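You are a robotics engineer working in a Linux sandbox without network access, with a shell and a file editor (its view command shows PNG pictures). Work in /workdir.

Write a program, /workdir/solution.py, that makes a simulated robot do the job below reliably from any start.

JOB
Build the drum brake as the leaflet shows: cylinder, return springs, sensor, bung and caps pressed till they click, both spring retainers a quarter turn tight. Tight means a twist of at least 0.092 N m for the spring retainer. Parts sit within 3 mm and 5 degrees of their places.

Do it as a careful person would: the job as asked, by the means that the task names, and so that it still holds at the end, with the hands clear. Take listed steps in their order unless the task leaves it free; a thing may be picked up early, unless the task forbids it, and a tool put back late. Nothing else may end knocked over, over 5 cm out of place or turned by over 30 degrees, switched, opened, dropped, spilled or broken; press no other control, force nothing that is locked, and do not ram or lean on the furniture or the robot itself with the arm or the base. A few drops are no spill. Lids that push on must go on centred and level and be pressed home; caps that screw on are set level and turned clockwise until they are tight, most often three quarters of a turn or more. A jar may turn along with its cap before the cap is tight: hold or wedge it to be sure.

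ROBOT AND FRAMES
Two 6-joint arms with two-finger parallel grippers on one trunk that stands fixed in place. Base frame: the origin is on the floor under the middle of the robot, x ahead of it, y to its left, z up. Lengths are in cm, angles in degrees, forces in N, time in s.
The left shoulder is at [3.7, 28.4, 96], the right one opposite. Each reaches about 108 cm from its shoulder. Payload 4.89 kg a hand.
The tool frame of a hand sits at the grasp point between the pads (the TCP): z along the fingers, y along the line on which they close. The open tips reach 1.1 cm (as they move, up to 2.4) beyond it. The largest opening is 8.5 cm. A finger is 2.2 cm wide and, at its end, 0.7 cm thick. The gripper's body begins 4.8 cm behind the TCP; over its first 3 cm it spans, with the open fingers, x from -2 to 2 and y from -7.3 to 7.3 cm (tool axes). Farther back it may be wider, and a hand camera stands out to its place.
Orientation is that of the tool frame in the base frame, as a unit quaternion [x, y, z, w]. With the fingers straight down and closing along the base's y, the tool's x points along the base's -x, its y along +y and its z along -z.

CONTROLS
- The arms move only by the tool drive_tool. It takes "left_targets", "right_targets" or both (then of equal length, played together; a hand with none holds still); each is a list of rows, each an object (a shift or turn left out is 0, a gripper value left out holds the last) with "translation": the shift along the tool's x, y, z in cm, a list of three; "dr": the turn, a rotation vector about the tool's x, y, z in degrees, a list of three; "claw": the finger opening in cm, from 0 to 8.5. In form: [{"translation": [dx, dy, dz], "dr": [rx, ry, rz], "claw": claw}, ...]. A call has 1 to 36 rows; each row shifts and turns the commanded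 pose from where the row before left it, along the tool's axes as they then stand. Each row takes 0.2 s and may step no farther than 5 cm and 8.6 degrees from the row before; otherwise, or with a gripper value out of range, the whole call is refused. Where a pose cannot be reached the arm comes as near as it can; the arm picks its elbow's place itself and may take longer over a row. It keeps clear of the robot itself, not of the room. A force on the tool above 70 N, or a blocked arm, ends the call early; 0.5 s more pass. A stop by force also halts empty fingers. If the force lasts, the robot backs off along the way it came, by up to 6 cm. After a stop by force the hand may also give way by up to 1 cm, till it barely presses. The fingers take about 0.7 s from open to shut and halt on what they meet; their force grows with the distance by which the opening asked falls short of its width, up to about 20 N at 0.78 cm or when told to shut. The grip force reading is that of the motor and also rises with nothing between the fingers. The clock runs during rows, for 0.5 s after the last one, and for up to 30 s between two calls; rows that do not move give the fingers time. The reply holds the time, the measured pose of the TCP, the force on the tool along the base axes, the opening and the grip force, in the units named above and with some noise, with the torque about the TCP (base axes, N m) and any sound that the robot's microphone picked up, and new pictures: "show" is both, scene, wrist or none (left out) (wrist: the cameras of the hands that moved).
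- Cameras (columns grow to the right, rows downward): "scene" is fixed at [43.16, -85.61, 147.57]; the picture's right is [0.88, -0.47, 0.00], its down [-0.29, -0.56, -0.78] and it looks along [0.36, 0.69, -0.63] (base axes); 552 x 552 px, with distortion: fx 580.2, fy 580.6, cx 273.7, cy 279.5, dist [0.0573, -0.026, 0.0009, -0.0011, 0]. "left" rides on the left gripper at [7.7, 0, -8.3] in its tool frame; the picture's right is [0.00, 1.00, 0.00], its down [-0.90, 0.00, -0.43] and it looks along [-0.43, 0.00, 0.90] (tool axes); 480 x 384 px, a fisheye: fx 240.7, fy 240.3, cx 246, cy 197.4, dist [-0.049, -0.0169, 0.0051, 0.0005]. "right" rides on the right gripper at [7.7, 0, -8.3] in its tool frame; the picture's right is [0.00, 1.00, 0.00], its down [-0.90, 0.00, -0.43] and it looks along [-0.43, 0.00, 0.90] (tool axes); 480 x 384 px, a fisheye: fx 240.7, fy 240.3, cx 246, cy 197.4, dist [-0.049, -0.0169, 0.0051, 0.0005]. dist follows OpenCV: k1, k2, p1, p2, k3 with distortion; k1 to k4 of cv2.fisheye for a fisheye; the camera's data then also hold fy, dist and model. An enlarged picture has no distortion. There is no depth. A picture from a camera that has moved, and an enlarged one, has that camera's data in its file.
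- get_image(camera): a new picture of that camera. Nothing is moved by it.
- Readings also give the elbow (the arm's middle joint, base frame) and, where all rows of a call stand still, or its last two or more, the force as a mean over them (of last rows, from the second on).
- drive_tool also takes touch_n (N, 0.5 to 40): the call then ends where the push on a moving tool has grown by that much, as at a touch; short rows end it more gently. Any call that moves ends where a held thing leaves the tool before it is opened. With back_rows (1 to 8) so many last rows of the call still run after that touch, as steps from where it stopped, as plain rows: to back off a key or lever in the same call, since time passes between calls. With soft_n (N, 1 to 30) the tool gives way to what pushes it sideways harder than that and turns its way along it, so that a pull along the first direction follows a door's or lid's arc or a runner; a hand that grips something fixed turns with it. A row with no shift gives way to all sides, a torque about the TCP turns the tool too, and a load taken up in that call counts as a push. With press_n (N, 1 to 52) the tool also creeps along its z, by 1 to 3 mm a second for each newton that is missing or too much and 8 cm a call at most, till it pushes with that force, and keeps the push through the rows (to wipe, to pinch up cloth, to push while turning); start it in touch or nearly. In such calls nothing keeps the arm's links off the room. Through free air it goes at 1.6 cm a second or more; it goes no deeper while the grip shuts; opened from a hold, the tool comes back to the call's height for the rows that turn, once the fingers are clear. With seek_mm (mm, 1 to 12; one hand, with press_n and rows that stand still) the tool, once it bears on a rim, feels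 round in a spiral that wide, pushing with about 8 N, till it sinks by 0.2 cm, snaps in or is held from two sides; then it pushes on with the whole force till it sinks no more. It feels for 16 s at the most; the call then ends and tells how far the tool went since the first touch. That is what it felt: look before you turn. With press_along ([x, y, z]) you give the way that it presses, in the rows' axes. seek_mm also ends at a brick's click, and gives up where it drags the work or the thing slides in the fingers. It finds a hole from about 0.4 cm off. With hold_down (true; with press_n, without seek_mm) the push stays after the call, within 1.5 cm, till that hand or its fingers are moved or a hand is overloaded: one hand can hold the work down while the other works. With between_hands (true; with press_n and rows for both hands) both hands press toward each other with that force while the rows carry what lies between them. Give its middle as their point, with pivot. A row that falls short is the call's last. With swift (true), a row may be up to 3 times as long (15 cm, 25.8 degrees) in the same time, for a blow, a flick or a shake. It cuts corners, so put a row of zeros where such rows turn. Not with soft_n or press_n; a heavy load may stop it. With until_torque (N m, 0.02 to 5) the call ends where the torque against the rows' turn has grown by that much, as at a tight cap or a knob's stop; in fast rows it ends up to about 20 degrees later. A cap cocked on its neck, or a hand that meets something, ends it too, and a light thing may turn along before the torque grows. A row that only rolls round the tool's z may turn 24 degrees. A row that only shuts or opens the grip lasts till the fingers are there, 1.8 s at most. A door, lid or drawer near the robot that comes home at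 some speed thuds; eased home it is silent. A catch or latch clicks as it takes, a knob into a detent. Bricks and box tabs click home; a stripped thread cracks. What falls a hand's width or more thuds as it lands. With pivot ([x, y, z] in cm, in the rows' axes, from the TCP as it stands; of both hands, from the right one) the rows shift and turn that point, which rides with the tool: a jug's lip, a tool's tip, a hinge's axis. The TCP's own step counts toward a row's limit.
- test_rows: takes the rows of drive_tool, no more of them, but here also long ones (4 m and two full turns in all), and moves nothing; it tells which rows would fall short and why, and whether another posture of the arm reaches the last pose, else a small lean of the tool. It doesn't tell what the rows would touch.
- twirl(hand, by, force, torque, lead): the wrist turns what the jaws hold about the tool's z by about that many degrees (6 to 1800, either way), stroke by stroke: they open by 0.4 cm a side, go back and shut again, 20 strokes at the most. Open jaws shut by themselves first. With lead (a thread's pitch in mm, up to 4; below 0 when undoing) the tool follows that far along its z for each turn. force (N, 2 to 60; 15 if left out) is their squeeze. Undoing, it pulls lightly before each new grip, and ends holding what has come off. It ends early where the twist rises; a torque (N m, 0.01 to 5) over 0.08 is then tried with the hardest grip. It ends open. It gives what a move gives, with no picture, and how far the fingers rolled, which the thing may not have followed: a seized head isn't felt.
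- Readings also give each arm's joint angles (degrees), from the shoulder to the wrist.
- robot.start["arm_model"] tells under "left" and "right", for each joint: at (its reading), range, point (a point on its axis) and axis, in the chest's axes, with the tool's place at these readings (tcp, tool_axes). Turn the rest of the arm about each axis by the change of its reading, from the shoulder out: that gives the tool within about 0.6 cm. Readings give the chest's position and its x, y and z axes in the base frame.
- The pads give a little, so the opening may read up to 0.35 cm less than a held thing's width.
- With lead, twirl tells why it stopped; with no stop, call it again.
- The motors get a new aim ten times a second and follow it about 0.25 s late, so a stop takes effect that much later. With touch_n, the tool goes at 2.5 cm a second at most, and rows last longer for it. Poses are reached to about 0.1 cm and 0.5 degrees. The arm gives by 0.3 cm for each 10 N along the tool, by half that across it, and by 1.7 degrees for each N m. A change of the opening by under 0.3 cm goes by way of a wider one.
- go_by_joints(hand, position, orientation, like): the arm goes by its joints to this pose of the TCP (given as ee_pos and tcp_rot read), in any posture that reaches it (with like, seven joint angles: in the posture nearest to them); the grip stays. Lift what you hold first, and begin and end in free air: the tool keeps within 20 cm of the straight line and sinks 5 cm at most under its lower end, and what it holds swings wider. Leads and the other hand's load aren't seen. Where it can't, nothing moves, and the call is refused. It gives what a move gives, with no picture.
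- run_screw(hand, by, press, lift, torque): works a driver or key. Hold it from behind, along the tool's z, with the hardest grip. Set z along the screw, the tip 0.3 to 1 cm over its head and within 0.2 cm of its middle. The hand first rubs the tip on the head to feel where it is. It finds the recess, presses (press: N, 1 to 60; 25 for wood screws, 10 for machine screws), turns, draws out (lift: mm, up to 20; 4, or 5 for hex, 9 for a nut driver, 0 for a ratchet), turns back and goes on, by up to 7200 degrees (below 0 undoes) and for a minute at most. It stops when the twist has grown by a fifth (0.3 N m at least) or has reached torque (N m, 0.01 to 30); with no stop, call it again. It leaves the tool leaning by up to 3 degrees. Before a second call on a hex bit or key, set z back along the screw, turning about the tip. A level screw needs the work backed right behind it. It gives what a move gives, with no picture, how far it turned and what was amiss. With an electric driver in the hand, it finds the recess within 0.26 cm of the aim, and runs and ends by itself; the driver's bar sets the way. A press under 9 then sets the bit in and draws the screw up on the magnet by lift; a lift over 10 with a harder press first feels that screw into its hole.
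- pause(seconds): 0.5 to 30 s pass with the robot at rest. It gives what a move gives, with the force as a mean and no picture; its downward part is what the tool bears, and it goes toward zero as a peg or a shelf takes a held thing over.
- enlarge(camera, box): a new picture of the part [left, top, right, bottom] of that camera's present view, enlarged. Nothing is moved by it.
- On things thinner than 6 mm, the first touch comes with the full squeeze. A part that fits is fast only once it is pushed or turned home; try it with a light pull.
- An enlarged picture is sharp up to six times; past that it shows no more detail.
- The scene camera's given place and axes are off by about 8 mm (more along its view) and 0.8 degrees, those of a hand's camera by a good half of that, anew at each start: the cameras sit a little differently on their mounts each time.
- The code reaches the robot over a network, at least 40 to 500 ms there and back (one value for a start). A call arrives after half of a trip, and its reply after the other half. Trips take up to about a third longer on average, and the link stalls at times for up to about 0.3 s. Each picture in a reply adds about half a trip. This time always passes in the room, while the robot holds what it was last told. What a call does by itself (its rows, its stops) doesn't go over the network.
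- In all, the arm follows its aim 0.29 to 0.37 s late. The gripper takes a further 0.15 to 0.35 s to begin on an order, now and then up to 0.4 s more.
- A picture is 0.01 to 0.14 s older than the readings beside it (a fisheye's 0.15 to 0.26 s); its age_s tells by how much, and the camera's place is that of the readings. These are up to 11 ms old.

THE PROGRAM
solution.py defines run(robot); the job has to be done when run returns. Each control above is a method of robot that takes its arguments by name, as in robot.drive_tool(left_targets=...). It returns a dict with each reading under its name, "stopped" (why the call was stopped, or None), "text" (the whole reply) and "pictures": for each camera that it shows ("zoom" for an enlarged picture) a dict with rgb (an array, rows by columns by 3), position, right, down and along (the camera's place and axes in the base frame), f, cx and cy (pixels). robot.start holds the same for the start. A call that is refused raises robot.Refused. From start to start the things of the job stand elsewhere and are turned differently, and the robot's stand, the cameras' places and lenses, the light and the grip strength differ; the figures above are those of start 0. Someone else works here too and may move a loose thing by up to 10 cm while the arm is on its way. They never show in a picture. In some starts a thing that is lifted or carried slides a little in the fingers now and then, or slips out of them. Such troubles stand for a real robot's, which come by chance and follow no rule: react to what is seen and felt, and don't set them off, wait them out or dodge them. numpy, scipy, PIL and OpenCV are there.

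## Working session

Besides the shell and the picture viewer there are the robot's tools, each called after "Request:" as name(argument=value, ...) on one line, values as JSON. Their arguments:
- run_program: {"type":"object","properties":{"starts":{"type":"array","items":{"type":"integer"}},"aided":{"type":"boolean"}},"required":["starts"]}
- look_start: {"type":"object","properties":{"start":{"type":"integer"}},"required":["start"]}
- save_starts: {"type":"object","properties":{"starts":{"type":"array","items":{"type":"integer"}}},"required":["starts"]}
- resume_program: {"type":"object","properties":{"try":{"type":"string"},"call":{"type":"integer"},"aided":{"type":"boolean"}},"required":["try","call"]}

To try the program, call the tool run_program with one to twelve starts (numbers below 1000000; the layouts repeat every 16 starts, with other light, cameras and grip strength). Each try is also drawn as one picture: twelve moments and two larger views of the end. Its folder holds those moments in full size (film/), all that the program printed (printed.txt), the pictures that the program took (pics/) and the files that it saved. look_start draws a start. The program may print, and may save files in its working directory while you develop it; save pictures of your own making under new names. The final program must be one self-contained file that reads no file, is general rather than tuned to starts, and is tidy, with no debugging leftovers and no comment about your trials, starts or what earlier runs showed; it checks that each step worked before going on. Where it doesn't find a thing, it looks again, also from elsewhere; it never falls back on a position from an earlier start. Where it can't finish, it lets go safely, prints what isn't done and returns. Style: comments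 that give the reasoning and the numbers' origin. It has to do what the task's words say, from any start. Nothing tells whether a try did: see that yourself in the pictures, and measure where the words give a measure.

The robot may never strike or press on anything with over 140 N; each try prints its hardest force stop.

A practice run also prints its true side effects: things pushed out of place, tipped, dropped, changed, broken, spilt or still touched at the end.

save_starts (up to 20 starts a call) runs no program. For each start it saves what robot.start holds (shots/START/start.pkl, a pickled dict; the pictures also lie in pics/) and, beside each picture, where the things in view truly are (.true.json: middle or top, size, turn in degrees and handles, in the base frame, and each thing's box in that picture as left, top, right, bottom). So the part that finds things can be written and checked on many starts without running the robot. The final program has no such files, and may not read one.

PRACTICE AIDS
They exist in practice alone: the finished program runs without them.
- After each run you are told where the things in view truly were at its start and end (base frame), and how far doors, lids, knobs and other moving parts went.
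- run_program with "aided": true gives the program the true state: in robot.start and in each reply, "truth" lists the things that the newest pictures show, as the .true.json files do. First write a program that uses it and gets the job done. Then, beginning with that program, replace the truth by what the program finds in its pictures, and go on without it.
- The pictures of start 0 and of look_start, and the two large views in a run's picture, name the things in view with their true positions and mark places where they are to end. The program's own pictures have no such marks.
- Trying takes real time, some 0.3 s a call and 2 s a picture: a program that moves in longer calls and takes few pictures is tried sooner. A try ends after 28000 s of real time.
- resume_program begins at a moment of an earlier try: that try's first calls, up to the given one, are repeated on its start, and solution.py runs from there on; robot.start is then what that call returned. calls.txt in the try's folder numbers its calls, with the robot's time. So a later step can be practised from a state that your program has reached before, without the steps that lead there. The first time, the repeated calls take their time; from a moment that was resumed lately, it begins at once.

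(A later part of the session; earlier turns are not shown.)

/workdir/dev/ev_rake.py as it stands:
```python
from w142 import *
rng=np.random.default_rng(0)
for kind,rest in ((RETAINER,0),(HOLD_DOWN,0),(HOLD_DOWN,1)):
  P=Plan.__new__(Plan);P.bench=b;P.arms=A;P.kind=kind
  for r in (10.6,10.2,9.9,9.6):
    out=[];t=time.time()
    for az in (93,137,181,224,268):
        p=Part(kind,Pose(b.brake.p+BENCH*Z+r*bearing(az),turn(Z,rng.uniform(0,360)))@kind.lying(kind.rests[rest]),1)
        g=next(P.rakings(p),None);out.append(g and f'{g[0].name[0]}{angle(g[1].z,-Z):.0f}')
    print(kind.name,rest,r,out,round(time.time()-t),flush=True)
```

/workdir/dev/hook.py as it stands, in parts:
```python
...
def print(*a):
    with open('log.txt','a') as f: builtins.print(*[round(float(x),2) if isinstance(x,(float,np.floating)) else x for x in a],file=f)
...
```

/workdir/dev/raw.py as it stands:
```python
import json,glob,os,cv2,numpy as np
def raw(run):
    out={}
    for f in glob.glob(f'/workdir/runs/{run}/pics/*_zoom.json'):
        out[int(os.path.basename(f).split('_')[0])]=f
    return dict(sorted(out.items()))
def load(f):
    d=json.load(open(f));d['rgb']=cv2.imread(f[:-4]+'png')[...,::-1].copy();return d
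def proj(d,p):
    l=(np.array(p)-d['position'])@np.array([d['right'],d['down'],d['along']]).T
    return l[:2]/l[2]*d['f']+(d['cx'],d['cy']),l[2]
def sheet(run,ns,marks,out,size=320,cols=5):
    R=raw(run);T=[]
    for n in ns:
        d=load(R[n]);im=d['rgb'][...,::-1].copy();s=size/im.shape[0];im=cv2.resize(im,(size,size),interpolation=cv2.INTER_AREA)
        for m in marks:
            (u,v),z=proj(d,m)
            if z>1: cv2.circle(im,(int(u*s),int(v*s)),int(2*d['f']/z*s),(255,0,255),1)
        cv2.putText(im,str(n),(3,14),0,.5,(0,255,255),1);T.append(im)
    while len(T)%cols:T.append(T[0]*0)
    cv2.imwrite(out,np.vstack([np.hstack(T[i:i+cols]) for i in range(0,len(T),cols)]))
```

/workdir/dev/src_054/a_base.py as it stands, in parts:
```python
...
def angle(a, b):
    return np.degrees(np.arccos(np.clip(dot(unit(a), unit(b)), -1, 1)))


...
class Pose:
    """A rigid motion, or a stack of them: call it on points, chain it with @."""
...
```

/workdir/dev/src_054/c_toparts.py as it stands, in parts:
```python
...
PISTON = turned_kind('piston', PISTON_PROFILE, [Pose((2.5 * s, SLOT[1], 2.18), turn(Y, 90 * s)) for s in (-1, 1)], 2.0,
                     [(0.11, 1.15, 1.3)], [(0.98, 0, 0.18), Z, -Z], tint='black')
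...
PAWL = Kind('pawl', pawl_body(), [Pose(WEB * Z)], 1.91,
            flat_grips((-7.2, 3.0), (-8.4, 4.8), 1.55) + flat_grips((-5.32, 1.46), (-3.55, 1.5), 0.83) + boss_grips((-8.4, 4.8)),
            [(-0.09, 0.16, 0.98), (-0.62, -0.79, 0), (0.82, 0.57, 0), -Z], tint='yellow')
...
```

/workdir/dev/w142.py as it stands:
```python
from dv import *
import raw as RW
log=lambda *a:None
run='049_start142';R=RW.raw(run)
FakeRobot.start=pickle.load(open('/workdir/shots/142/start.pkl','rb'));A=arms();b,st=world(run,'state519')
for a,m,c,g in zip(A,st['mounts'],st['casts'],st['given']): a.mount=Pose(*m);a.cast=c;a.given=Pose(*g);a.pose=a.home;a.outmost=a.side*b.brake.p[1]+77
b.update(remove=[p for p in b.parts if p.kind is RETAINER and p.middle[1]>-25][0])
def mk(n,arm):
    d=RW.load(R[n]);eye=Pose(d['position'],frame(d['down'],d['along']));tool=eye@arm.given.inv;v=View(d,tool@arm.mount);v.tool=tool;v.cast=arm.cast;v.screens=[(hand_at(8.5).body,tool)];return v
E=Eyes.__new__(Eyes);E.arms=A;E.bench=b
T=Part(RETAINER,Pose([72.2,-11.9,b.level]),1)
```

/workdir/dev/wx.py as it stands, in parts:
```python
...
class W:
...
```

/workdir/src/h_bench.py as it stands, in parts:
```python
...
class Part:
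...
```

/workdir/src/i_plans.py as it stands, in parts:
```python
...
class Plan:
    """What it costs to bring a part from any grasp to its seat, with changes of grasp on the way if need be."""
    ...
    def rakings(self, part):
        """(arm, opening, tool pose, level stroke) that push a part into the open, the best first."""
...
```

```bash
cd /workdir; diff -ru dev/src_054 src
```

```text
diff -ru dev/src_054/c_shapes.py src/c_shapes.py
--- dev/src_054/c_shapes.py	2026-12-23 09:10:58.678890193 +0000
+++ src/c_shapes.py	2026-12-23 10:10:52.367490128 +0000
@@ -30,7 +30,6 @@
     cable = [(-3.9, -5.0, 0.3), (-2.2, -5.9, 0.55), (0, -6.2, 0.7), (1.9, -5.8, 0.8), (3.3, -4.9, 0.8)]
     return Body([
         slot, ring(0, 0, -0.4, 0.6, 12.15, PLATE_RADIUS - 0.04), rod((0, 0, 0), (0, 0, HUB_TOP), 1.2),
-        *[ring(x, y, 0, 0.22, 0.27, 0.53) for x in (-1.7, 1.7) for y in (-1.7, 1.7)],
         *[Slab(sided(band(10.17, 11.5, -80, 66), side), 0, PADS) for side in (1, -1)],
         *[peg(*mirrored(HOLD_PIN, side), 0, 5.2, 0.2) for side in (1, -1)],
         ring(*BOSS, 0, 1.15, 0.475, 0.98), Box((-1.2, 1.2), (-10.4, -8.4), (0, 2.85)),
@@ -113,7 +112,9 @@
 RETAINER_PROFILE = [(0.25, 0), (0.976, 0), (0.976, 0.9), (0.79, 0.9), (0.69, 0.53), (0.25, 0.53)]
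 CAP_PROFILE = [(0.32, 0.04), (0.4, 0), (0.74, 0), (0.74, 0.875), (0.63, 0.98), (0, 0.98), (0, 0.56), (0.32, 0.56)]
 
-PLATE, TRAYS = plate_body(), trays_body()
+BARE_PLATE, TRAYS = plate_body(), trays_body()
+# The bright washers round the hub are good landmarks, but no obstacles.
+PLATE = Body(BARE_PLATE.solids + [ring(x, y, 0, 0.22, 0.27, 0.53) for x in (-1.7, 1.7) for y in (-1.7, 1.7)], BARE_PLATE.step)
 STRUT_ROD, STAR_WHEEL = Body([rod(-5.4 * X, 5.4 * X, 0.49)]), Body([rod(-3.8 * X, -3.4 * X, 0.97)])
 BRAKE_TOP = Body([rod(5.4 * Z, 5.45 * Z, PLATE_RADIUS)])
 # The leaflet's stand, from the middle of its lower edge: a tent 42 cm wide whose face leans back by
diff -ru dev/src_054/g_search.py src/g_search.py
--- dev/src_054/g_search.py	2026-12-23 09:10:58.678860883 +0000
+++ src/g_search.py	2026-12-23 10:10:52.369460859 +0000
@@ -77,6 +77,7 @@
         steps = np.ceil(half * self.SCALE / stride).astype(int)
         whole, phase = np.divmod(cells - steps * stride, stride)
         windows = np.lib.stride_tricks.sliding_window_view(self.spread(stride), 2 * steps + 1, (3, 4))
+        whole = np.clip(whole, 0, np.array(windows.shape[3:5]) - 1)  # in a low view, a sketch may reach beyond the chart
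         sums = np.array([windows[w, *p.T, *c.T].sum(0, np.uint16) for w, p, c in zip(ways, phase, whole)])
         best = sums.max(0) / (255 * ways.shape[1])
         for i, j in np.argwhere((best > 0.45) & (best == ndimage.maximum_filter(best, 9))):
diff -ru dev/src_054/h_bench.py src/h_bench.py
--- dev/src_054/h_bench.py	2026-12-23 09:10:58.678873623 +0000
+++ src/h_bench.py	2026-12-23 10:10:52.367832908 +0000
@@ -34,7 +34,7 @@
         self.level = brake.p[2] + BENCH
         self.fixed = [(PLATE, brake), (TRAYS, brake)]
         self.floor = Relief.level(self.level).plus([(TRAYS, brake), (LEAFLET, leaflet)])
-        self.ground = self.floor.plus([(PLATE, brake)])
+        self.ground = self.floor.plus([(BARE_PLATE, brake)])
         # for travelling: a loose part that has not been found yet may lie anywhere
         self.skyline = Relief.level(self.level + 5).plus([(LEAFLET, leaflet), (BRAKE_TOP, brake)])
         self.relief = self.ground
@@ -60,7 +60,7 @@
         return [(part.body, part.pose) for part in self.parts]
 
     def hollows(self):
-        return Hollows(self.floor, [(PLATE, self.brake)] + self.things())
+        return Hollows(self.floor, [(BARE_PLATE, self.brake)] + self.things())
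 
     def loose(self, kind):
         return [part for part in self.parts if part.kind is kind and not part.seated]
diff -ru dev/src_054/i_plans.py src/i_plans.py
--- dev/src_054/i_plans.py	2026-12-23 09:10:58.678917583 +0000
+++ src/i_plans.py	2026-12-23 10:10:51.866389799 +0000
@@ -4,8 +4,14 @@
 
 SLACK = 0.5   # the least by which the jaws open wider than the part
 AWAY = 12     # from so far back a hand goes straight along its fingers to get close to the other
-RUN_UP = 7    # and from so far back to get a finger under the plate
+RUN_UP = 7    # and from so far back to get a finger under something
 CHANGE = 5.0  # the cost of setting a part down or handing it over; a hand that leans by 35 degrees costs 1
+# Shifts of a grasp, along the tool's axes, for where it just does not fit.
+SKIMPS = np.array([(0, 0, 0), (0, 0, -0.08), (0, 0, -0.18), (0.3, 0, -0.08), (-0.3, 0, -0.08),
+                   (0, 0.15, -0.08), (0, -0.15, -0.08), (0, 0, -0.4), (0.6, 0, -0.1), (-0.6, 0, -0.1)])
+# How much a pushing finger leans, and how far its lower corner is past the part's middle. With the last,
+# its knuckle is a millimetre over the bench, and it gets to a middle that is 2.6 cm under the plate.
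+SLANTS = (0, -0.3), (20, -0.15), (35, 0.15), (47, 0.15), (55, 0.15), (60, 0.15), (61.7, -0.15)
 
 
 def leaning(tools):
@@ -61,6 +67,25 @@
     return tools[good], grip.cost + 0.8 / np.minimum(cover[good], 2) + 0.4 / np.minimum(bite[good], 0.8) + 0.35 * lever
 
 
+def bites(points, width):
+    """Whether the pads get hold of a part, given by points in the tool's frame, where it has this width."""
+    between = points[(abs(points[:, 0]) < PAD_HALF - 0.1) & (points[:, 2] < tip_reach(width) - 0.1), 1]
+    return min(between.max(initial=0), -between.min(initial=0)) > width / 2 - 0.08
+
+
+def behind(part, opening, way, azimuth, tilt, past):
+    """The tool's pose with its lower finger 2 mm over the ground and 3 mm short of pushing the part this way."""
+    points, middle = part.pose(part.body.skin), part.pose(part.kind.balance)
+    ahead = bearing(heading(way) + azimuth)
+    axes = frame(Z + ahead, sight_line(heading(ahead), 90 - tilt))
+    tip = np.r_[middle[:2], points[:, 2].min() + 0.2] + past * ahead
+    tool = Pose(tip - axes @ (0, -opening / 2 - 0.7, tip_reach(opening)), axes)
+    finger = hand_at(opening).fingers
+    finger, aside = tool(finger[finger[:, 1] < 0.75]), abs((points - middle) @ np.cross(Z, way))
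+    front = (finger[finger[:, 2] < max(points[:, 2].max(), tip[2] + 0.1)] @ way).max()
+    return tool.shifted(((points[aside < aside.min() + PAD_HALF] @ way).min() - front - 0.3) * way)
+
+
 def all_ways(kind, pose, tools):
     """These grasps on a part at this pose, for every turn of it that looks the same."""
     return stacked([pose @ same @ tools for same in kind.turns])
@@ -150,41 +175,49 @@
     def pick_ups(self, pose):
         """(arm, tool pose, width, the part's pose once gripped) for a part that lies so, the best first.
 
-        Where there is no plain way, the part is taken askew, and the jaws turn it as they shut; or the fingers reach in under something.
+        Where there is no plain way, the part is taken askew, and the jaws turn it as they shut; or the fingers
+        reach in under something; or they make do with a smaller bite.
         """
-        square, widths = all_ways(self.kind, pose, self.grasps.tools), self.grasps.widths
-        for space, askew in itertools.product((self.bench.relief, self.bench.hollows()), (0, 20, -20, 40, -40, 55, -55)):
-            tools = Pose(square.advanced(2).p, turn(Z, askew) @ square.R).advanced(-2)
+        square, widths, skin = all_ways(self.kind, pose, self.grasps.tools), self.grasps.widths, self.kind.body.skin
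+        for skimp, space, askew in itertools.product(SKIMPS, (self.bench.relief, self.bench.hollows()), (0, 20, -20, 40, -40, 55, -55)):
+            tools = Pose(square.advanced(2).p, turn(Z, askew) @ square.R) @ Pose(skimp - 2 * Z)
             costs = self.efforts(tools, widths, space=space) + np.tile(self.value, len(self.kind.turns))
-            for arm, i in itertools.islice(zip(*cheapest(costs)), 400):
-                gripped = tools[i] @ square[i].inv @ pose
-                if not askew or space.gap(gripped(self.kind.body.skin), 0.2) > -0.25:
-                    yield self.arms[arm], tools[i], widths[i % len(widths)], gripped
+            for arm, i in itertools.islice(zip(*cheapest(costs)), 100 if skimp.any() else 400):
+                gripped, width = tools[i] @ Pose(-skimp * (1, 0, 1)) @ square[i].inv @ pose, widths[i % len(widths)]
+                if ((not askew or space.gap(gripped(skin), 0.2) > -0.25)
+                        and (not skimp.any() or bites(tools[i].inv(gripped(self.kind.body.shell)), width))):
+                    yield self.arms[arm], tools[i], width, gripped
+
+    def strokes(self, part, opening):
+        """(cost, opening, tool pose, level stroke) by which a finger can push the part to where it lies more in the open."""
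+        bench, space, fingers = self.bench, self.bench.hollows(), hand_at(opening).fingers
+        points, ways = part.pose(thinned(part.body.skin, 100)), bearing(np.arange(0, 360, 10))
+        which, azimuth, slant = lattice(range(len(ways)), (0, 90, -90, 180), range(len(SLANTS))).T
+        tools = stacked([behind(part, opening, ways[i], a, *SLANTS[k]) for i, a, k in zip(which, azimuth, slant)])
+
+        def openness(moved):
+            return np.mean([bench.relief.height(moved, margin) < points[:, 2].min() + 0.35 for margin in (0, 0.4, 0.8, 1.6)], (0, -1))
+
+        going = np.arange(len(which))
+        for length in np.arange(0, 15, 0.5):
+            moved = points + max(length - 0.4, 0) * ways[:, None]
+            going = going[((space.gap(moved, 0) > -0.17) & (bench.from_edge(moved) > 5))[which[going]]]
+            for some in (hand_at(opening).corners, thinned(fingers, 300)):
+                going = going[space.gaps(tools[going].shifted(length * ways[which[going]]), some, 0.1) > 0.05]
+            gain = (openness(moved) - openness(points))[which]
+            yield from ((0.2 * length + 0.15 * slant[i] - 10 * gain[i], opening, tools[i], length * ways[which[i]])
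+                        for i in going if gain[i] > 0.08)
 
     def rakings(self, part):
-        """(arm, tool pose, level stroke) that push a part into the open, the shortest first.
-
-        The lower finger of the open hand does it, with its side; at the utmost, with its knuckle a millimetre
-        over the bench and only its upper corner past the part's middle, it reaches a middle that is 2.6 cm under the plate.
-        """
-        bench, hand, space = self.bench, hand_at(WIDE_OPEN), self.bench.hollows()
-        points, strokes = part.pose(thinned(part.body.skin, 100)) + 0.3 * Z, []
-        for way in bearing(np.arange(0, 360, 10)):
-            moved = points + np.outer(range(1, 15), way)[:, None]
-            good = np.cumprod(space.gap(moved, 0) > 0) & (bench.relief.gap(moved, 0.8) > 0) & (bench.from_edge(moved) > 5)
-            strokes += [(good.argmax() + 2) * way] * int(good.any())
-        for utmost, stroke, tilt, side, up in itertools.product((0, 1), sorted(strokes, key=norm), (35, 47, 55, 60), (1, -1), (1, -1)):
-            way = unit(stroke)
-            inward = side * np.cross(Z, way)
-            axes = frame(up * Z, sight_line(heading(inward), 90 - tilt - 1.7 * utmost))
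-            tip = part.middle + (((points - part.middle) @ way).min() - PAD_HALF - 0.3) * way + (0.15 - 0.3 * utmost) * inward
-            tool = Pose(np.r_[tip[:2], points[:, 2].min() - 0.1] - axes @ (0, -up * (WIDE_OPEN / 2 + 0.7), tip_reach(WIDE_OPEN)), axes)
+        """(arm, opening, tool pose, level stroke) that push a part into the open, the best first."""
+        space, choices = self.bench.hollows(), [choice for opening in (WIDE_OPEN, 4, 0) for choice in self.strokes(part, opening)]
+        for (_, opening, tool, stroke), flip in itertools.product(sorted(choices, key=operator.itemgetter(0))[:1500], (0, 180)):
+            hand, tool = hand_at(opening), tool @ Pose(R=turn(Z, flip))
             run_up = stacked([tool.advanced(-back) for back in range(RUN_UP + 1)])
-            path = stacked([run_up, run_up.shifted(stroke), *(tool.shifted(way * step) for step in np.arange(1, norm(stroke)))])
-            for arm in self.arms:
-                if (np.isfinite(arm.strain(path, bench.relief)).all() and space.gaps(path, hand.fingers, 0.1).min() > 0.05
-                        and space.gaps(path, hand.rest, 0.3).min() > 0.05):
-                    yield arm, tool, stroke
+            path = stacked([run_up, run_up.shifted(stroke), *(tool.shifted(stroke * share) for share in np.arange(0.125, 1, 0.125))])
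+            if (part.body.distance(part.pose.inv(run_up(hand.fingers))).min() > 0.05
+                    and space.gaps(path, hand.rest, 0.3).min() > 0.05 and space.gaps(path, hand.fingers, 0.1).min() > 0.05):
+                yield from ((arm, opening, tool, stroke) for arm in self.arms if np.isfinite(arm.strain(path, self.bench.relief)).all())
 
     def pushes(self):
         """(arm, tool pose) with the shut fingertips on top of the seated part, the best first."""
diff -ru dev/src_054/k_work.py src/k_work.py
--- dev/src_054/k_work.py	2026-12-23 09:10:58.678950463 +0000
+++ src/k_work.py	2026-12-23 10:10:52.366988167 +0000
@@ -171,9 +171,9 @@
                     least, best = brushing + length + sum(close), length * way
         return best
 
-    def rake(self, part, arm, tool, stroke):
-        """Push a part along the bench with one finger."""
-        arm.travel(tool.advanced(-RUN_UP), self.bench.skyline, claw=WIDE_OPEN)
+    def rake(self, part, arm, opening, tool, stroke):
+        """Push a part along with one finger."""
+        arm.travel(tool.advanced(-RUN_UP), self.bench.skyline, claw=opening, rest=2)
         if not arm.move(tool, pace=0.5, touch_n=5)['stopped'] or arm.pose.gap(tool)[0] < 0.25:
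             arm.move(tool.shifted(stroke), pace=0.3, touch_n=5)
             part.pose = part.pose.shifted(arm.pose.p - tool.p)
```

```bash
cd /workdir/dev; sed -i 's/g\[1\]\.z/g[2].z/' ev_rake.py; (timeout 280 python ev_rake.py > rake_new.txt 2>&1 &) ; cat > t_cases.py <<'E'
from wx import *
for run,like,step,f,kind in (('054_start155','048_start139','piston','p155.pkl',PISTON),('054_start149','044_start101','pawl','p149.pkl',PAWL)):
    w=W(run,like,step);b=w.b
    p=pickle.load(open(f,'rb'));print(type(p))
    pose=p if isinstance(p,Pose) else Pose(*p)
    part=Part(kind,pose,1);print(part.middle-b.brake.p)
    P=Plan.__new__(Plan);P.bench=b;P.arms=w.A;P.kind=kind
    t=time.time();g=next(P.rakings(part),None);print(g and (g[0].name,g[1],angle(g[2].z,-Z),g[3]),time.time()-t)
E
timeout 280 python t_cases.py; sleep 60; cat rake_new.txt
```

```text
<class 'tuple'>
[-9.783  7.139 -1.667]
('left', 8.5, 61.7, array([0., 5., 0.])) 1.3717482089996338
<class 'tuple'>
[-1.679 -3.054  0.612]
None 0.9684209823608398
spring retainer 0 10.6 ['l62', 'r62', 'l62', 'l62', 'r62'] 4
spring retainer 0 10.2 ['l62', 'r62', 'r62', 'r62', 'r62'] 4
spring retainer 0 9.9 ['l62', 'r62', 'r62', 'r62', 'r62'] 4
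spring retainer 0 9.6 [None, None, None, None, None] 3
hold-down spring 0 10.6 ['l62', 'r62', 'l62', 'l62', 'r62'] 4
hold-down spring 0 10.2 ['l62', 'r62', 'r62', 'r62', 'r62'] 4
hold-down spring 0 9.9 ['l62', 'r62', 'l62', 'r62', 'r62'] 4
hold-down spring 0 9.6 [None, None, None, None, None] 3
hold-down spring 1 10.6 ['l62', 'r62', 'l62', 'l62', 'r62'] 4
hold-down spring 1 10.2 ['l62', 'r62', 'l62', 'r62', 'r62'] 4
hold-down spring 1 9.9 ['l62', 'r62', 'r62', 'r62', 'r62'] 3
hold-down spring 1 9.6 [None, None, None, None, None] 3
```

```bash
cd /workdir; cat src/k_work.py
```

```text
# ---------------------------------------------------------------------------- handling

ATTEMPTS = 10
PLUMB = unit((-0.12, 0, -1))  # the arm gives in such a way that a push aimed thus bears straight down
GIVE = 0.015  # cm by which the arm gives for each newton across the tool
TIGHT = 0.155  # N m: well over the 0.092 asked for, as readings scatter by 0.02, and under the 0.2 that a weak grip bears


def steepest(tool):
    """The steepest way along which the pads can slide past the part's sides."""
    return unit(tool.R[2, 1] * tool.R[:, 1] - Z)


def in_hand(arm, views):
    """The best fit of the held part. The pads square it up and centre it, but it may slide and turn on them."""
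    def fitted(guess, reaches=(0.4, 0.15, 0.08), play=20):
        return Fit(arm.part.body, guess, views, reaches, belief=(guess, arm.pose.R, (0.6, 0.1, 0.6, play, play, play / 4)), most=300)

    pose, (across, closing, ahead) = arm.part.pose, arm.pose.R.T
    likely = [fitted(pose), fitted(fitted(pose, play=0.3).pose, (0.12, 0.08))]  # a coarse fit may tip a squat part by mistake
    slid = [pose.shifted(x * across + z * ahead) for x, z in ((0, 0.5), (0, 1), (0, -0.5), (0.6, 0), (-0.6, 0), (1.2, 0), (-1.2, 0))]
    swung = [pose.turned(turn(closing, degrees), arm.pose(2 * Z)) for degrees in (6, -6, 15, -15, 30, -30, 55, -55)]
    return max([*likely, *map(fitted, slid + swung)], key=lambda one: one.score * min(0.5 + one.seen, 1) + 0.04 * (one in likely))


def shown(arm, degrees):
    """How much of the held part is to be seen from opposite the hand's camera, or so many degrees to one side of that."""
    body, eye = arm.part.body, turn(Z, degrees) @ (-15, 0, -8)
    points = arm.hold(thinned(body.skin, 1000))
    points = points[~arm.hand.body.hides(points, eye, 9)]
    return len(np.unique(((points @ frame(Z, eye))[:, :2] * 4).round(), axis=0))


def seen_from_wrist(arm, view):
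    """Where the hand's own camera shows the held part's outline, in cm across its line of sight."""
    body, pose = arm.part.body, arm.part.pose
    sight = frame(arm.pose.R[:, 1], arm.part.middle - view.eye.p)
    fit = Fit(body, pose, [view], (0.25, 0.1), belief=(pose, sight, (0.5, 0.01, 0.01, 0.1, 2, 0.1)))
    return (fit.pose(thinned(body.skin, 50)) - arm.pose.p) @ sight[:, 0], fit.score


def insert(arm, goal, way):
    """Push the held part this way, and feel for the hole if it bears on a rim; whether it went home."""
    kind = arm.part.kind

    def short():
        return (goal.p - arm.pose.p) @ way

    def note(what):  # DEBUG
        log('  ', what, arm.pose.p - goal.p, arm.force, 'CLICK' * arm.ears.clicked)  # DEBUG

    def caught():
        return kind.clicks and arm.ears.clicked

    def home():  # a catch or a thread begins up to 3 mm above the seat
        return caught() or short() < (0.45 if kind is RETAINER else 0.25)

    def push(force):  # until it sinks no more
        for _ in range(10):
            before, sideways = short(), arm.force - way * (arm.force @ way)
            arm.drive([arm.pose.shifted(GIVE * sideways * (norm(sideways) > 3))], rest=4, **arm.pushing(way, force))
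            note(f'p{force}')  # DEBUG
            if caught() or before - short() < 0.08:
                return

    if not home():
        arm.move(goal, pace=0.2, touch_n=4)
    note('down')  # DEBUG
    for force in (6, 12) if kind.clicks else (6,):  # from about 15 N on, parts slide in the fingers
        if not caught():
            push(force)
    if not home():
        arm.press(way, 10, seek_mm=3)
        note('seek')  # DEBUG
    return home()


def flatten_pawl(arm, goal):
    """The pawl tips toward its tail by 5 degrees, and its cap would catch before it has pressed it flat.

    A cap only catches when it is centred; so it presses the pawl down while it is held to one side on the pin.
    The push is taken off before it goes back, because a cap that catches under load springs off again.
    """
    def entered():  # else it bears on the pin's point
        return arm.pose.p[2] < goal.p[2] + 0.2

    arm.move(goal, pace=0.1, touch_n=2)
    for radius in (0.08, 0.16):
        if not entered():
            circle = [arm.pose.shifted(radius * way) for way in bearing(np.arange(0, 400, 40))]
            arm.drive([*circle, arm.pose], **arm.pushing(-Z, 1.5))
    log('   enter', arm.pose.p - goal.p, arm.force, arm.ears.clicked)  # DEBUG
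    centred = arm.pose
    for lift in (0.08, 0.04, 0):
        if arm.ears.clicked or not entered():
            return
        for way, force, rows in ((-Y, 4.5, 4), (PLUMB, 6, 8), (PLUMB, 1, 8)):
            arm.press(way, force, rows)
            log('   ', force, arm.pose.p - goal.p, arm.force, arm.ears.clicked)  # DEBUG
        arm.move(arm.pose.shifted(lift * Z))
        for _ in range(8):
            if not arm.ears.clicked and arm.pose.p[1] < centred.p[1] + 0.03:
                arm.move(arm.pose.shifted(0.1 * Y), pace=0.05)
        log('   back', arm.pose.p - goal.p, arm.force, arm.ears.clicked)  # DEBUG


def tighten(arm, seat):
    """Turn a retainer to its stop; whether that was felt. It draws itself down by 2.7 mm on the way.

    At the stop the pads soon ride over its flutes; so the last steps are small, and a grip that slips is taken anew.
    """
    part = arm.part
    arm.move(arm.pose.turned(turn(-Z, 72), seat.p), rest=1, **arm.pushing(-Z, 4))
    for grip in range(4):
        if grip:
            arm.let_go(arm.width + 2 * SLACK)
            arm.settle(Pose(np.r_[seat.p[:2], arm.pose.p[2]], turn(Z, 50) @ arm.pose.R))
            arm.take(part, arm.width)
        twists = []
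        for _ in range(25):
            arm.move(arm.pose.turned(turn(-Z, 2), seat.p))
            twists.append(arm.torque[2] + np.cross((arm.pose.p - seat.p) / 100, arm.force)[2])
            if sum(twists[-3:]) / 3 > TIGHT - 0.01 * grip:
                log('  twist', grip, np.array(twists))  # DEBUG
                return True
        log(' !twist', grip, np.array(twists))  # DEBUG
    return False


class Fitter:
    """Brings the parts to their seats, one at a time."""

    def __init__(self, arms):
        self.arms, self.ears, self.eyes = arms, arms[0].ears, Eyes(arms)
        self.bench = self.eyes.bench
        self.last = None  # the part in work, where it was last known to be
        self.tried = []   # the grasps that were tried on it
        self.tight = {}   # by its seat, whether a retainer's stop was felt

    def access(self, tool, width, part):
        """How wide the jaws best open to get to this grasp and away from it, and the way there; None if there is none."""
        bench = self.bench
        for space, way in ((bench.relief, steepest(tool)), (bench.hollows(), tool.z)):
            for slack, margin in ((2.0, 0.7), (1.3, 0.5), (0.9, 0.3), (3.5, 0.3), (5, 0.3), (SLACK, 0)):
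                opening = min(width + slack, WIDE_OPEN)
                points = tool(hand_at(round(opening, 1)).fingers) - np.outer((0, 0.4, 0.8, 1.5, 2.5, 4), way)[:, None]
                if (space.gap(points, margin).min() > 0.04 and bench.relief.gap(points[-1], 0) > 0
                        and part.body.distance(part.pose.inv(points)).min() > 0.05 + margin / 3):
                    return opening, way
        return None

    def way_out(self, arm):
        """The shortest level shift that draws the held part from under the brake without meeting anything."""
        bench, part = self.bench, arm.part
        roof = Relief.level(0).plus([(PLATE, bench.brake)] + [(one.body, one.pose) for one in bench.parts if one.seated])
        points = np.vstack([part.pose(thinned(part.body.skin, 500)), arm.pose(thinned(arm.hand.fingers, 300))]) + 0.25 * Z
        # what it costs to brush against each thing; a loose one gives way
        things = [(10, *thing) for thing in bench.fixed] + [(10 if one.seated else 2.5, one.body, one.pose) for one in bench.parts]
        least, best = np.inf, None
        for way in bearing(np.arange(0, 360, 15)):
            brushing = 0
            for length in np.arange(0, 40, 0.25):
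                if brushing + length >= least:
                    break
                moved = points + length * way
                brushing += sum(cost for cost, body, at in things if body.distance(at.inv(moved), 0.1).min() < 0.05)
                under, *close = (roof.gap(moved, margin) < -0.2 for margin in (0, 0.2, 0.4, 0.7))
                if not under and brushing + length + sum(close) < least:
                    least, best = brushing + length + sum(close), length * way
        return best

    def rake(self, part, arm, opening, tool, stroke):
        """Push a part along with one finger."""
        arm.travel(tool.advanced(-RUN_UP), self.bench.skyline, claw=opening, rest=2)
        if not arm.move(tool, pace=0.5, touch_n=5)['stopped'] or arm.pose.gap(tool)[0] < 0.25:
            arm.move(tool.shifted(stroke), pace=0.3, touch_n=5)
            part.pose = part.pose.shifted(arm.pose.p - tool.p)
            self.bench.missed.clear()
        log('  rake', arm.name, tool.z, stroke, arm.pose.p - tool.p, arm.force)  # DEBUG
        arm.move(arm.pose.advanced(-RUN_UP), pace=0.8)

    def pick(self, part, plan):
        """Take the part up; the arm that holds it."""
        bench, kind = self.bench, part.kind
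        self.last = part
        bench.update(remove=part)
        bench.missed.append(part.middle)
        for arm, tool, width, gripped in plan.pick_ups(part.pose):
            if all(np.greater(tool.gap(old), (0.6, 20)).any() for old in self.tried) and self.access(tool, width, part):
                break
        else:
            self.rake(part, *first(plan.rakings(part), 'no hand can get at it'))
            raise Trouble('it had to be pushed into the open')
        self.tried.append(tool)
        opening, way = self.access(tool, width, part)
        arm.travel(tool.shifted(-4 * way), bench.skyline, claw=opening, rest=2)
        fit = Fit(part.body, part.pose, [arm.look(outline(part.body, part.pose, 0.6))], screens=bench.fixed + bench.things(),
                  belief=(part.pose, np.eye(3), (0.2, 0.2, 0.01, 0.3, 0.3, 3)))
        log('  pre', arm.name, tool.z, arm.opening, gripped.gap(part.pose)[1], fit.score, fit.seen, *kind.offset(fit.pose, part.pose))  # DEBUG
        if fit.seen > 0.2 and (fit.score < 0.35 or not kind.alike(fit.pose, part.pose, 0.25, 5)):
            raise Trouble('it is not where it was seen')
        for goal in (tool.shifted(-1.2 * way), tool):
            if arm.move(goal, pace=0.5, touch_n=5)['stopped'] and arm.pose.gap(tool)[0] > 0.25:
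                raise Trouble('the fingers met something on their way down')
        part.pose = gripped
        arm.take(part, width)
        if kind.alike(part.pose, plan.seat, kind.depth + 0.3, 15) or kind.offset(part.pose, plan.seat)[0] < 0.4:
            lifted = out = arm.pose.shifted((kind.depth + 0.3) * plan.seat.z)  # it sits wrong and has to come out again
        else:
            lifted = arm.pose.shifted(0.25 * Z)
            out = lifted.shifted(self.way_out(arm))
        if arm.move(lifted, out, out.shifted(-2.5 * way), pace=0.5, touch_n=12)['stopped']:
            raise Trouble('it did not come free')
        bench.missed.clear()
        return arm

    def inspect(self, arm):
        """Measure how the part lies in the fingers: the hand's own camera looks between them from one side,
        the other hand's from the other. Gives what the own camera saw, to tell later whether the part has slid."""
        skyline, other, part = self.bench.skyline, arm.other, arm.part
        other.park(skyline)
        aslant = arm.side * min(5 * part.body.radius, 40)
        if shown(arm, aslant) < 0.4 * shown(arm, 70 * arm.side):
            aslant = 70 * arm.side
        # low over the middle of the plate, whose rim keeps in what slips out there
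        station = Pose(self.bench.brake((-4 * arm.side, 1.5 * part.kind.round, 10)), turn(Z, -aslant) @ frame(arm.side * X, -Z))
        arm.travel(arm.within_reach(station.shifted(max(2 - arm.headroom(station, skyline), 0) * Z)), self.bench.berth(part.kind))
        post = other.aimed(part.middle, max(18, 2.9 * part.body.radius), sight_line(90 * arm.side, 32), 90 - 90 * arm.side, 0)
        post = post.shifted(max(1.5 - other.headroom(post, skyline), 0) * Z)
        while other.room(post) < 4:
            post = post.advanced(-1)
        other.travel(post, skyline, claw=WIDE_OPEN, rest=2)
        views = [one.look(outline(part.body, part.pose, 1.0)) for one in (arm, other)]
        fit = in_hand(arm, views)
        log('  insp', fit.score, fit.weakest, fit.seen, (arm.pose.inv @ fit.pose)(part.body.centre) - arm.hold(part.body.centre), rotvec(arm.pose.R.T @ fit.pose.R @ arm.hold.R.T), 'w', arm.opening)  # DEBUG
        if fit.score > 0.35:
            part.pose = right_way_round(part.kind, fit.pose, views)
            arm.hold = arm.pose.inv @ part.pose
        seen = seen_from_wrist(arm, views[0])
        other.park(skyline)
        if fit.score <= 0.35:
            raise Trouble('it could not be made out in the fingers')
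        return seen

    def hand_over(self, giver, meeting, grasp, width):
        taker, part, skyline = giver.other, giver.part, self.bench.skyline
        giver.travel(meeting, skyline)
        tool = part.pose @ grasp
        taker.travel(tool.advanced(-AWAY), skyline, claw=min(width + 1.6, WIDE_OPEN))
        try:
            for goal in (tool.advanced(-2.5), tool):
                if taker.move(goal, pace=0.5, touch_n=6)['stopped']:
                    raise Trouble('the hands met while passing it over')
            taker.take(part, width)
            giver, taker = taker, giver
        finally:  # the hand that is left without the part draws back
            taker.let_go(max(width, float(taker.opening)) + 1.6 * bool(taker.part))
            taker.move(taker.pose.advanced(-AWAY), pace=2)
        return giver

    def set_down(self, arm, tool):
        part = arm.part
        arm.travel(tool.shifted(2 * Z), self.bench.berth(part.kind))
        arm.move(tool.shifted(-0.05 * Z), pace=0.2, touch_n=3)
        self.release(arm)
        return self.eyes.find(part.kind, part)

    def release(self, arm):
        width = max(arm.width, float(arm.opening))
        opening, way = self.access(arm.pose, width, arm.part) or (width + SLACK, arm.pose.z)
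        arm.let_go(opening)
        arm.move(arm.pose.shifted(-4 * way), pace=0.8)

    @contextlib.contextmanager
    def steadying(self, arm):
        """This hand holds the cylinder down meanwhile: a push of 7 N at the bore would tip it out of its catch."""
        lean = frame(arm.side * X, (0.2, -0.65 * arm.side, -1))
        tool = Pose(self.bench.brake(CYLINDER.seats[0]((CYLINDER.body.high + 0.6) * Z)), lean).advanced(-tip_reach(0))
        arm.travel(tool.advanced(-AWAY).shifted(0.6 * Z), self.bench.skyline, claw=0)
        try:
            if arm.move(tool.shifted(0.6 * Z), pace=0.5, touch_n=5)['stopped']:
                raise Trouble('the hand that was to steady the cylinder met something')
            arm.move(tool, pace=0.15, touch_n=3)
            arm.press(PLUMB, 8)
            arm.press(PLUMB, 25, rows=5, hold_down=True)
            log('  steady', arm.pose.p - tool.p, arm.force)  # DEBUG
            yield
        finally:
            arm.move(arm.pose.shifted(-1.8 * PLUMB), pace=0.3)
            arm.move(tool.advanced(-AWAY).shifted(1.5 * Z), pace=1)

    def lock(self, arm, seat):
        """Turn the held retainer; whether it is fast. If no stop is felt, a light pull tells whether it missed its pin."""
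        self.tight[seat] = tighten(arm, seat)
        return self.tight[seat] or arm.move(arm.pose.shifted(1.2 * Z), pace=0.2, touch_n=5)['stopped']

    def bring(self, arm, goal, seat, seen):
        """Whether the part went into its seat and was let go there; if not, it is still held."""
        part = arm.part
        start = goal.shifted((part.kind.depth + 0.35) * seat.z)
        arm.travel(start.shifted(3 * Z), self.bench.berth(part.kind), rest=1)
        now = seen_from_wrist(arm, arm.look(outline(part.body, part.pose, 1.0)))
        log('  slid', abs(now[0] - seen[0]).max(), seen[1], now[1])  # DEBUG
        if abs(now[0] - seen[0]).max() > 0.08 + 0.01 * part.body.radius or now[1] < 0.6 * seen[1]:
            return False
        if not arm.move(start, pace=0.5, touch_n=5)['stopped']:
            with self.steadying(arm.other) if part.kind is PISTON else contextlib.nullcontext():
                arm.settle(start, free=seat.z)
                self.ears.clicked = False
                if self.over_pawl(part.kind, seat):
                    flatten_pawl(arm, goal)
                if insert(arm, goal, -seat.z) and (part.kind is not RETAINER or self.lock(arm, seat)):
                    self.release(arm)
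                    return True
                arm.move(start, pace=0.5)
        arm.move(start.shifted(3 * Z), pace=0.5)
        return False

    def press_home(self, plan, most):
        """Press on top of a part, harder than the grip on its sides allows; whether that made it click."""
        arm, tool = first(plan.pushes(), 'there is no room to press on it')
        arm.travel(tool.shifted(2 * Z), self.bench.skyline, claw=0)
        self.ears.clicked = False
        arm.move(tool, pace=0.2, touch_n=4)
        for force in range(8, most + 1, 8):
            if not self.ears.clicked:
                arm.press(PLUMB, force, rows=5)
                log('   top', plan.kind.name, force, arm.pose.p - tool.p, self.ears.clicked)  # DEBUG
        arm.move(tool.shifted(3 * Z), pace=1)
        return self.ears.clicked

    @property
    def caught(self):
        return [part for part in self.bench.parts if part.seated and part.kind.clicks]

    @property
    def all_hold(self):
        return self.ears.holding >= len(self.caught)

    def mend(self):
        """If an earlier catch has let go, press on those parts, the nearest first, until it takes again."""
        if self.all_hold:
            return
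        newest = self.bench.parts[-1] if self.ears.clicked else None
        for part in 3 * sorted(self.caught, key=lambda one: (one is newest, norm(one.pose(one.body.skin) - self.ears.popped).min())):
            if not self.all_hold:
                with contextlib.suppress(Trouble):
                    self.press_home(Plan(part.kind, part.pose, self.arms, self.bench), 16)

    def over_pawl(self, kind, seat):
        return kind is CAP and seat.p[1] > self.bench.brake.p[1]

    def pawl_tilt(self):
        """By how many degrees the fitted pawl is seen to be turned from its seat."""
        bench, seat = self.bench, self.bench.brake @ PAWL.seats[0]
        screens = [thing for thing in bench.fixed + bench.things() if thing[0] is not PAWL.body] + [(CAP.body, self.last.pose)]
        fit = Fit(PAWL.body, seat, self.eyes.views_of(Part(PAWL, seat, 0), 1.0), (0.5, 0.25, 0.12, 0.08), screens)
        log('  pawl', fit.score, rotvec(seat.R.T @ fit.pose.R))  # DEBUG
        return fit.pose.gap(seat)[1]

    def check(self, kind, seat):
        """Look at the seat from two sides.

        The pawl tips until its cap holds it down, and the roll of narrow parts is hard to see; but a shoe that leans has jammed.
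        """
        degrees = 1.5 if kind in SHOES else 15 if kind is LEVER else 8
        views = self.eyes.views_of(Part(kind, seat, 0), 1.0)
        part = max((self.bench.judged(kind, seat.advanced(out), views, reaches=(0.5, 0.25, 0.12, 0.08))
                    for out in (0, 0.4, 0.8)), key=lambda one: one.score - 0.2 * kind.offset(one.pose, seat)[0])
        log('  check', part.score, (part.middle - seat(kind.body.centre)) @ seat.R, rotvec(seat.R.T @ kind.like(part.pose, seat).R))  # DEBUG
        if part.score < 0.3 or not kind.alike(right_way_round(kind, part.pose, views), seat, 0.28, degrees):
            raise Trouble('it does not sit right')
        if kind.clicks and not self.ears.clicked:
            raise Trouble('its catch let go again')
        part.seated = True
        self.bench.update(add=part)

    def attempt(self, plan, fussy):
        kind, seat = plan.kind, plan.seat
        known = [] if self.last else self.bench.loose(kind)
        arm = self.pick(min(known, key=lambda part: norm(part.middle - seat.p), default=None)
                        or self.eyes.find(kind, self.last), plan)
        for _ in range(6):
            step, where = plan.next_step(arm, arm.width) if kind.round else (None, None)
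            if step != 'set down':  # for that, it is known well enough how a round part lies in the fingers
                seen = self.inspect(arm)
                step, where = plan.next_step(arm, arm.width)
            log('  step', step)  # DEBUG
            if step == 'hand over':
                arm = self.hand_over(arm, *where)
            elif step == 'set down':
                arm = self.pick(self.set_down(arm, where), plan)
            elif self.bring(arm, where, seat, seen):
                self.tried.clear()
                if kind.clicks and not self.ears.clicked and not self.press_home(plan, 40):
                    raise Trouble('it did not click')
                if fussy and self.over_pawl(kind, seat) and self.pawl_tilt() > 4:  # 5 are allowed; 1 is for the fit's error
                    raise Trouble('the pawl under it is not flat')
                return self.check(kind, seat)
        raise Trouble('it would not go in')

    def free_hands(self):
        """After a trouble: what rests on something is let go there, what hangs in the air is laid on the bench."""
        bench = self.bench
        for arm in sorted(self.arms, key=lambda one: not one.part):
            part = arm.part
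            if part and arm.opening < 0.15:
                arm.let_go(0)
            elif part:
                if bench.relief.gap(part.pose(part.body.skin), 0) > 0.8:
                    tools = stacked([Pose(p, DOWN) for p in bench.brake(lattice(range(-56, 57, 2), range(-12, 13, 2), [BENCH + 2.6]))])
                    crowd = sum(bench.relief.height(tools.p, margin) > bench.level + 0.1 for margin in (2, 4, 7))
                    tool = tools[(crowd + arm.strain(tools, bench.skyline) + norm(tools.p - arm.pose.p) / 100).argmin()]
                    arm.travel(tool.shifted((3 + 2 * part.body.radius) * Z), bench.skyline)
                    arm.move(tool, pace=0.4, touch_n=4)
                self.release(arm)
                continue
            if arm.headroom(arm.pose, bench.skyline) < 0:
                arm.move(arm.pose.advanced(-4), pace=0.8)

    def fit(self, kind, seat):
        plan = Plan(kind, seat, self.arms, self.bench)
        self.last, self.tried, self.ears.clicked = None, [], False
        for attempt in range(ATTEMPTS):
            try:
                if self.last:
                    self.free_hands()
                    self.mend()
                return self.attempt(plan, fussy=attempt < ATTEMPTS // 2)
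            except Trouble as trouble:
                print(f'{kind.name}: {trouble}')
        raise Trouble(f'the {kind.name} could not be fitted')


def withdraw(arm):
    """Lower what the hand still holds until it rests, let go, and get clear of the work."""
    with contextlib.suppress(Trouble):
        if arm.part:
            arm.move(arm.pose.shifted(-30 * Z), pace=0.5, touch_n=4)
    with contextlib.suppress(Trouble):
        if arm.part:
            arm.let_go(arm.opening + SLACK)
        arm.park(Relief.level(WORK_HEIGHT + 15))


def run(robot):
    ears = Ears()
    arms = [Arm(robot, 'left', ears), Arm(robot, 'right', ears)]
    arms[0].other, arms[1].other = arms[1], arms[0]
    to_do = [(kind, seat) for kind in KINDS for seat in kind.seats]
    try:
        fitter = Fitter(arms)
        fitter.eyes.take_stock()
        while to_do:
            kind, seat = to_do[0]
            fitter.fit(kind, fitter.bench.brake @ seat)
            to_do.pop(0)
            fitter.mend()
        flaws = [flaw for flaw, fine in (('a catch has let go and does not take again', fitter.all_hold),
                                         ('a retainer was not felt to get tight', all(fitter.tight.values()))) if not fine]
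        print(f'All parts are in place, but {" and ".join(flaws)}.' if flaws else 'The brake is built.')
    except Exception as trouble:  # whatever the reason, the hands may not stay in the work
        print(f'Stopped: {trouble}. Not fitted: {", ".join(kind.name for kind, _ in to_do)}.')
    for arm in sorted(arms, key=lambda one: not one.part):
        withdraw(arm)
```

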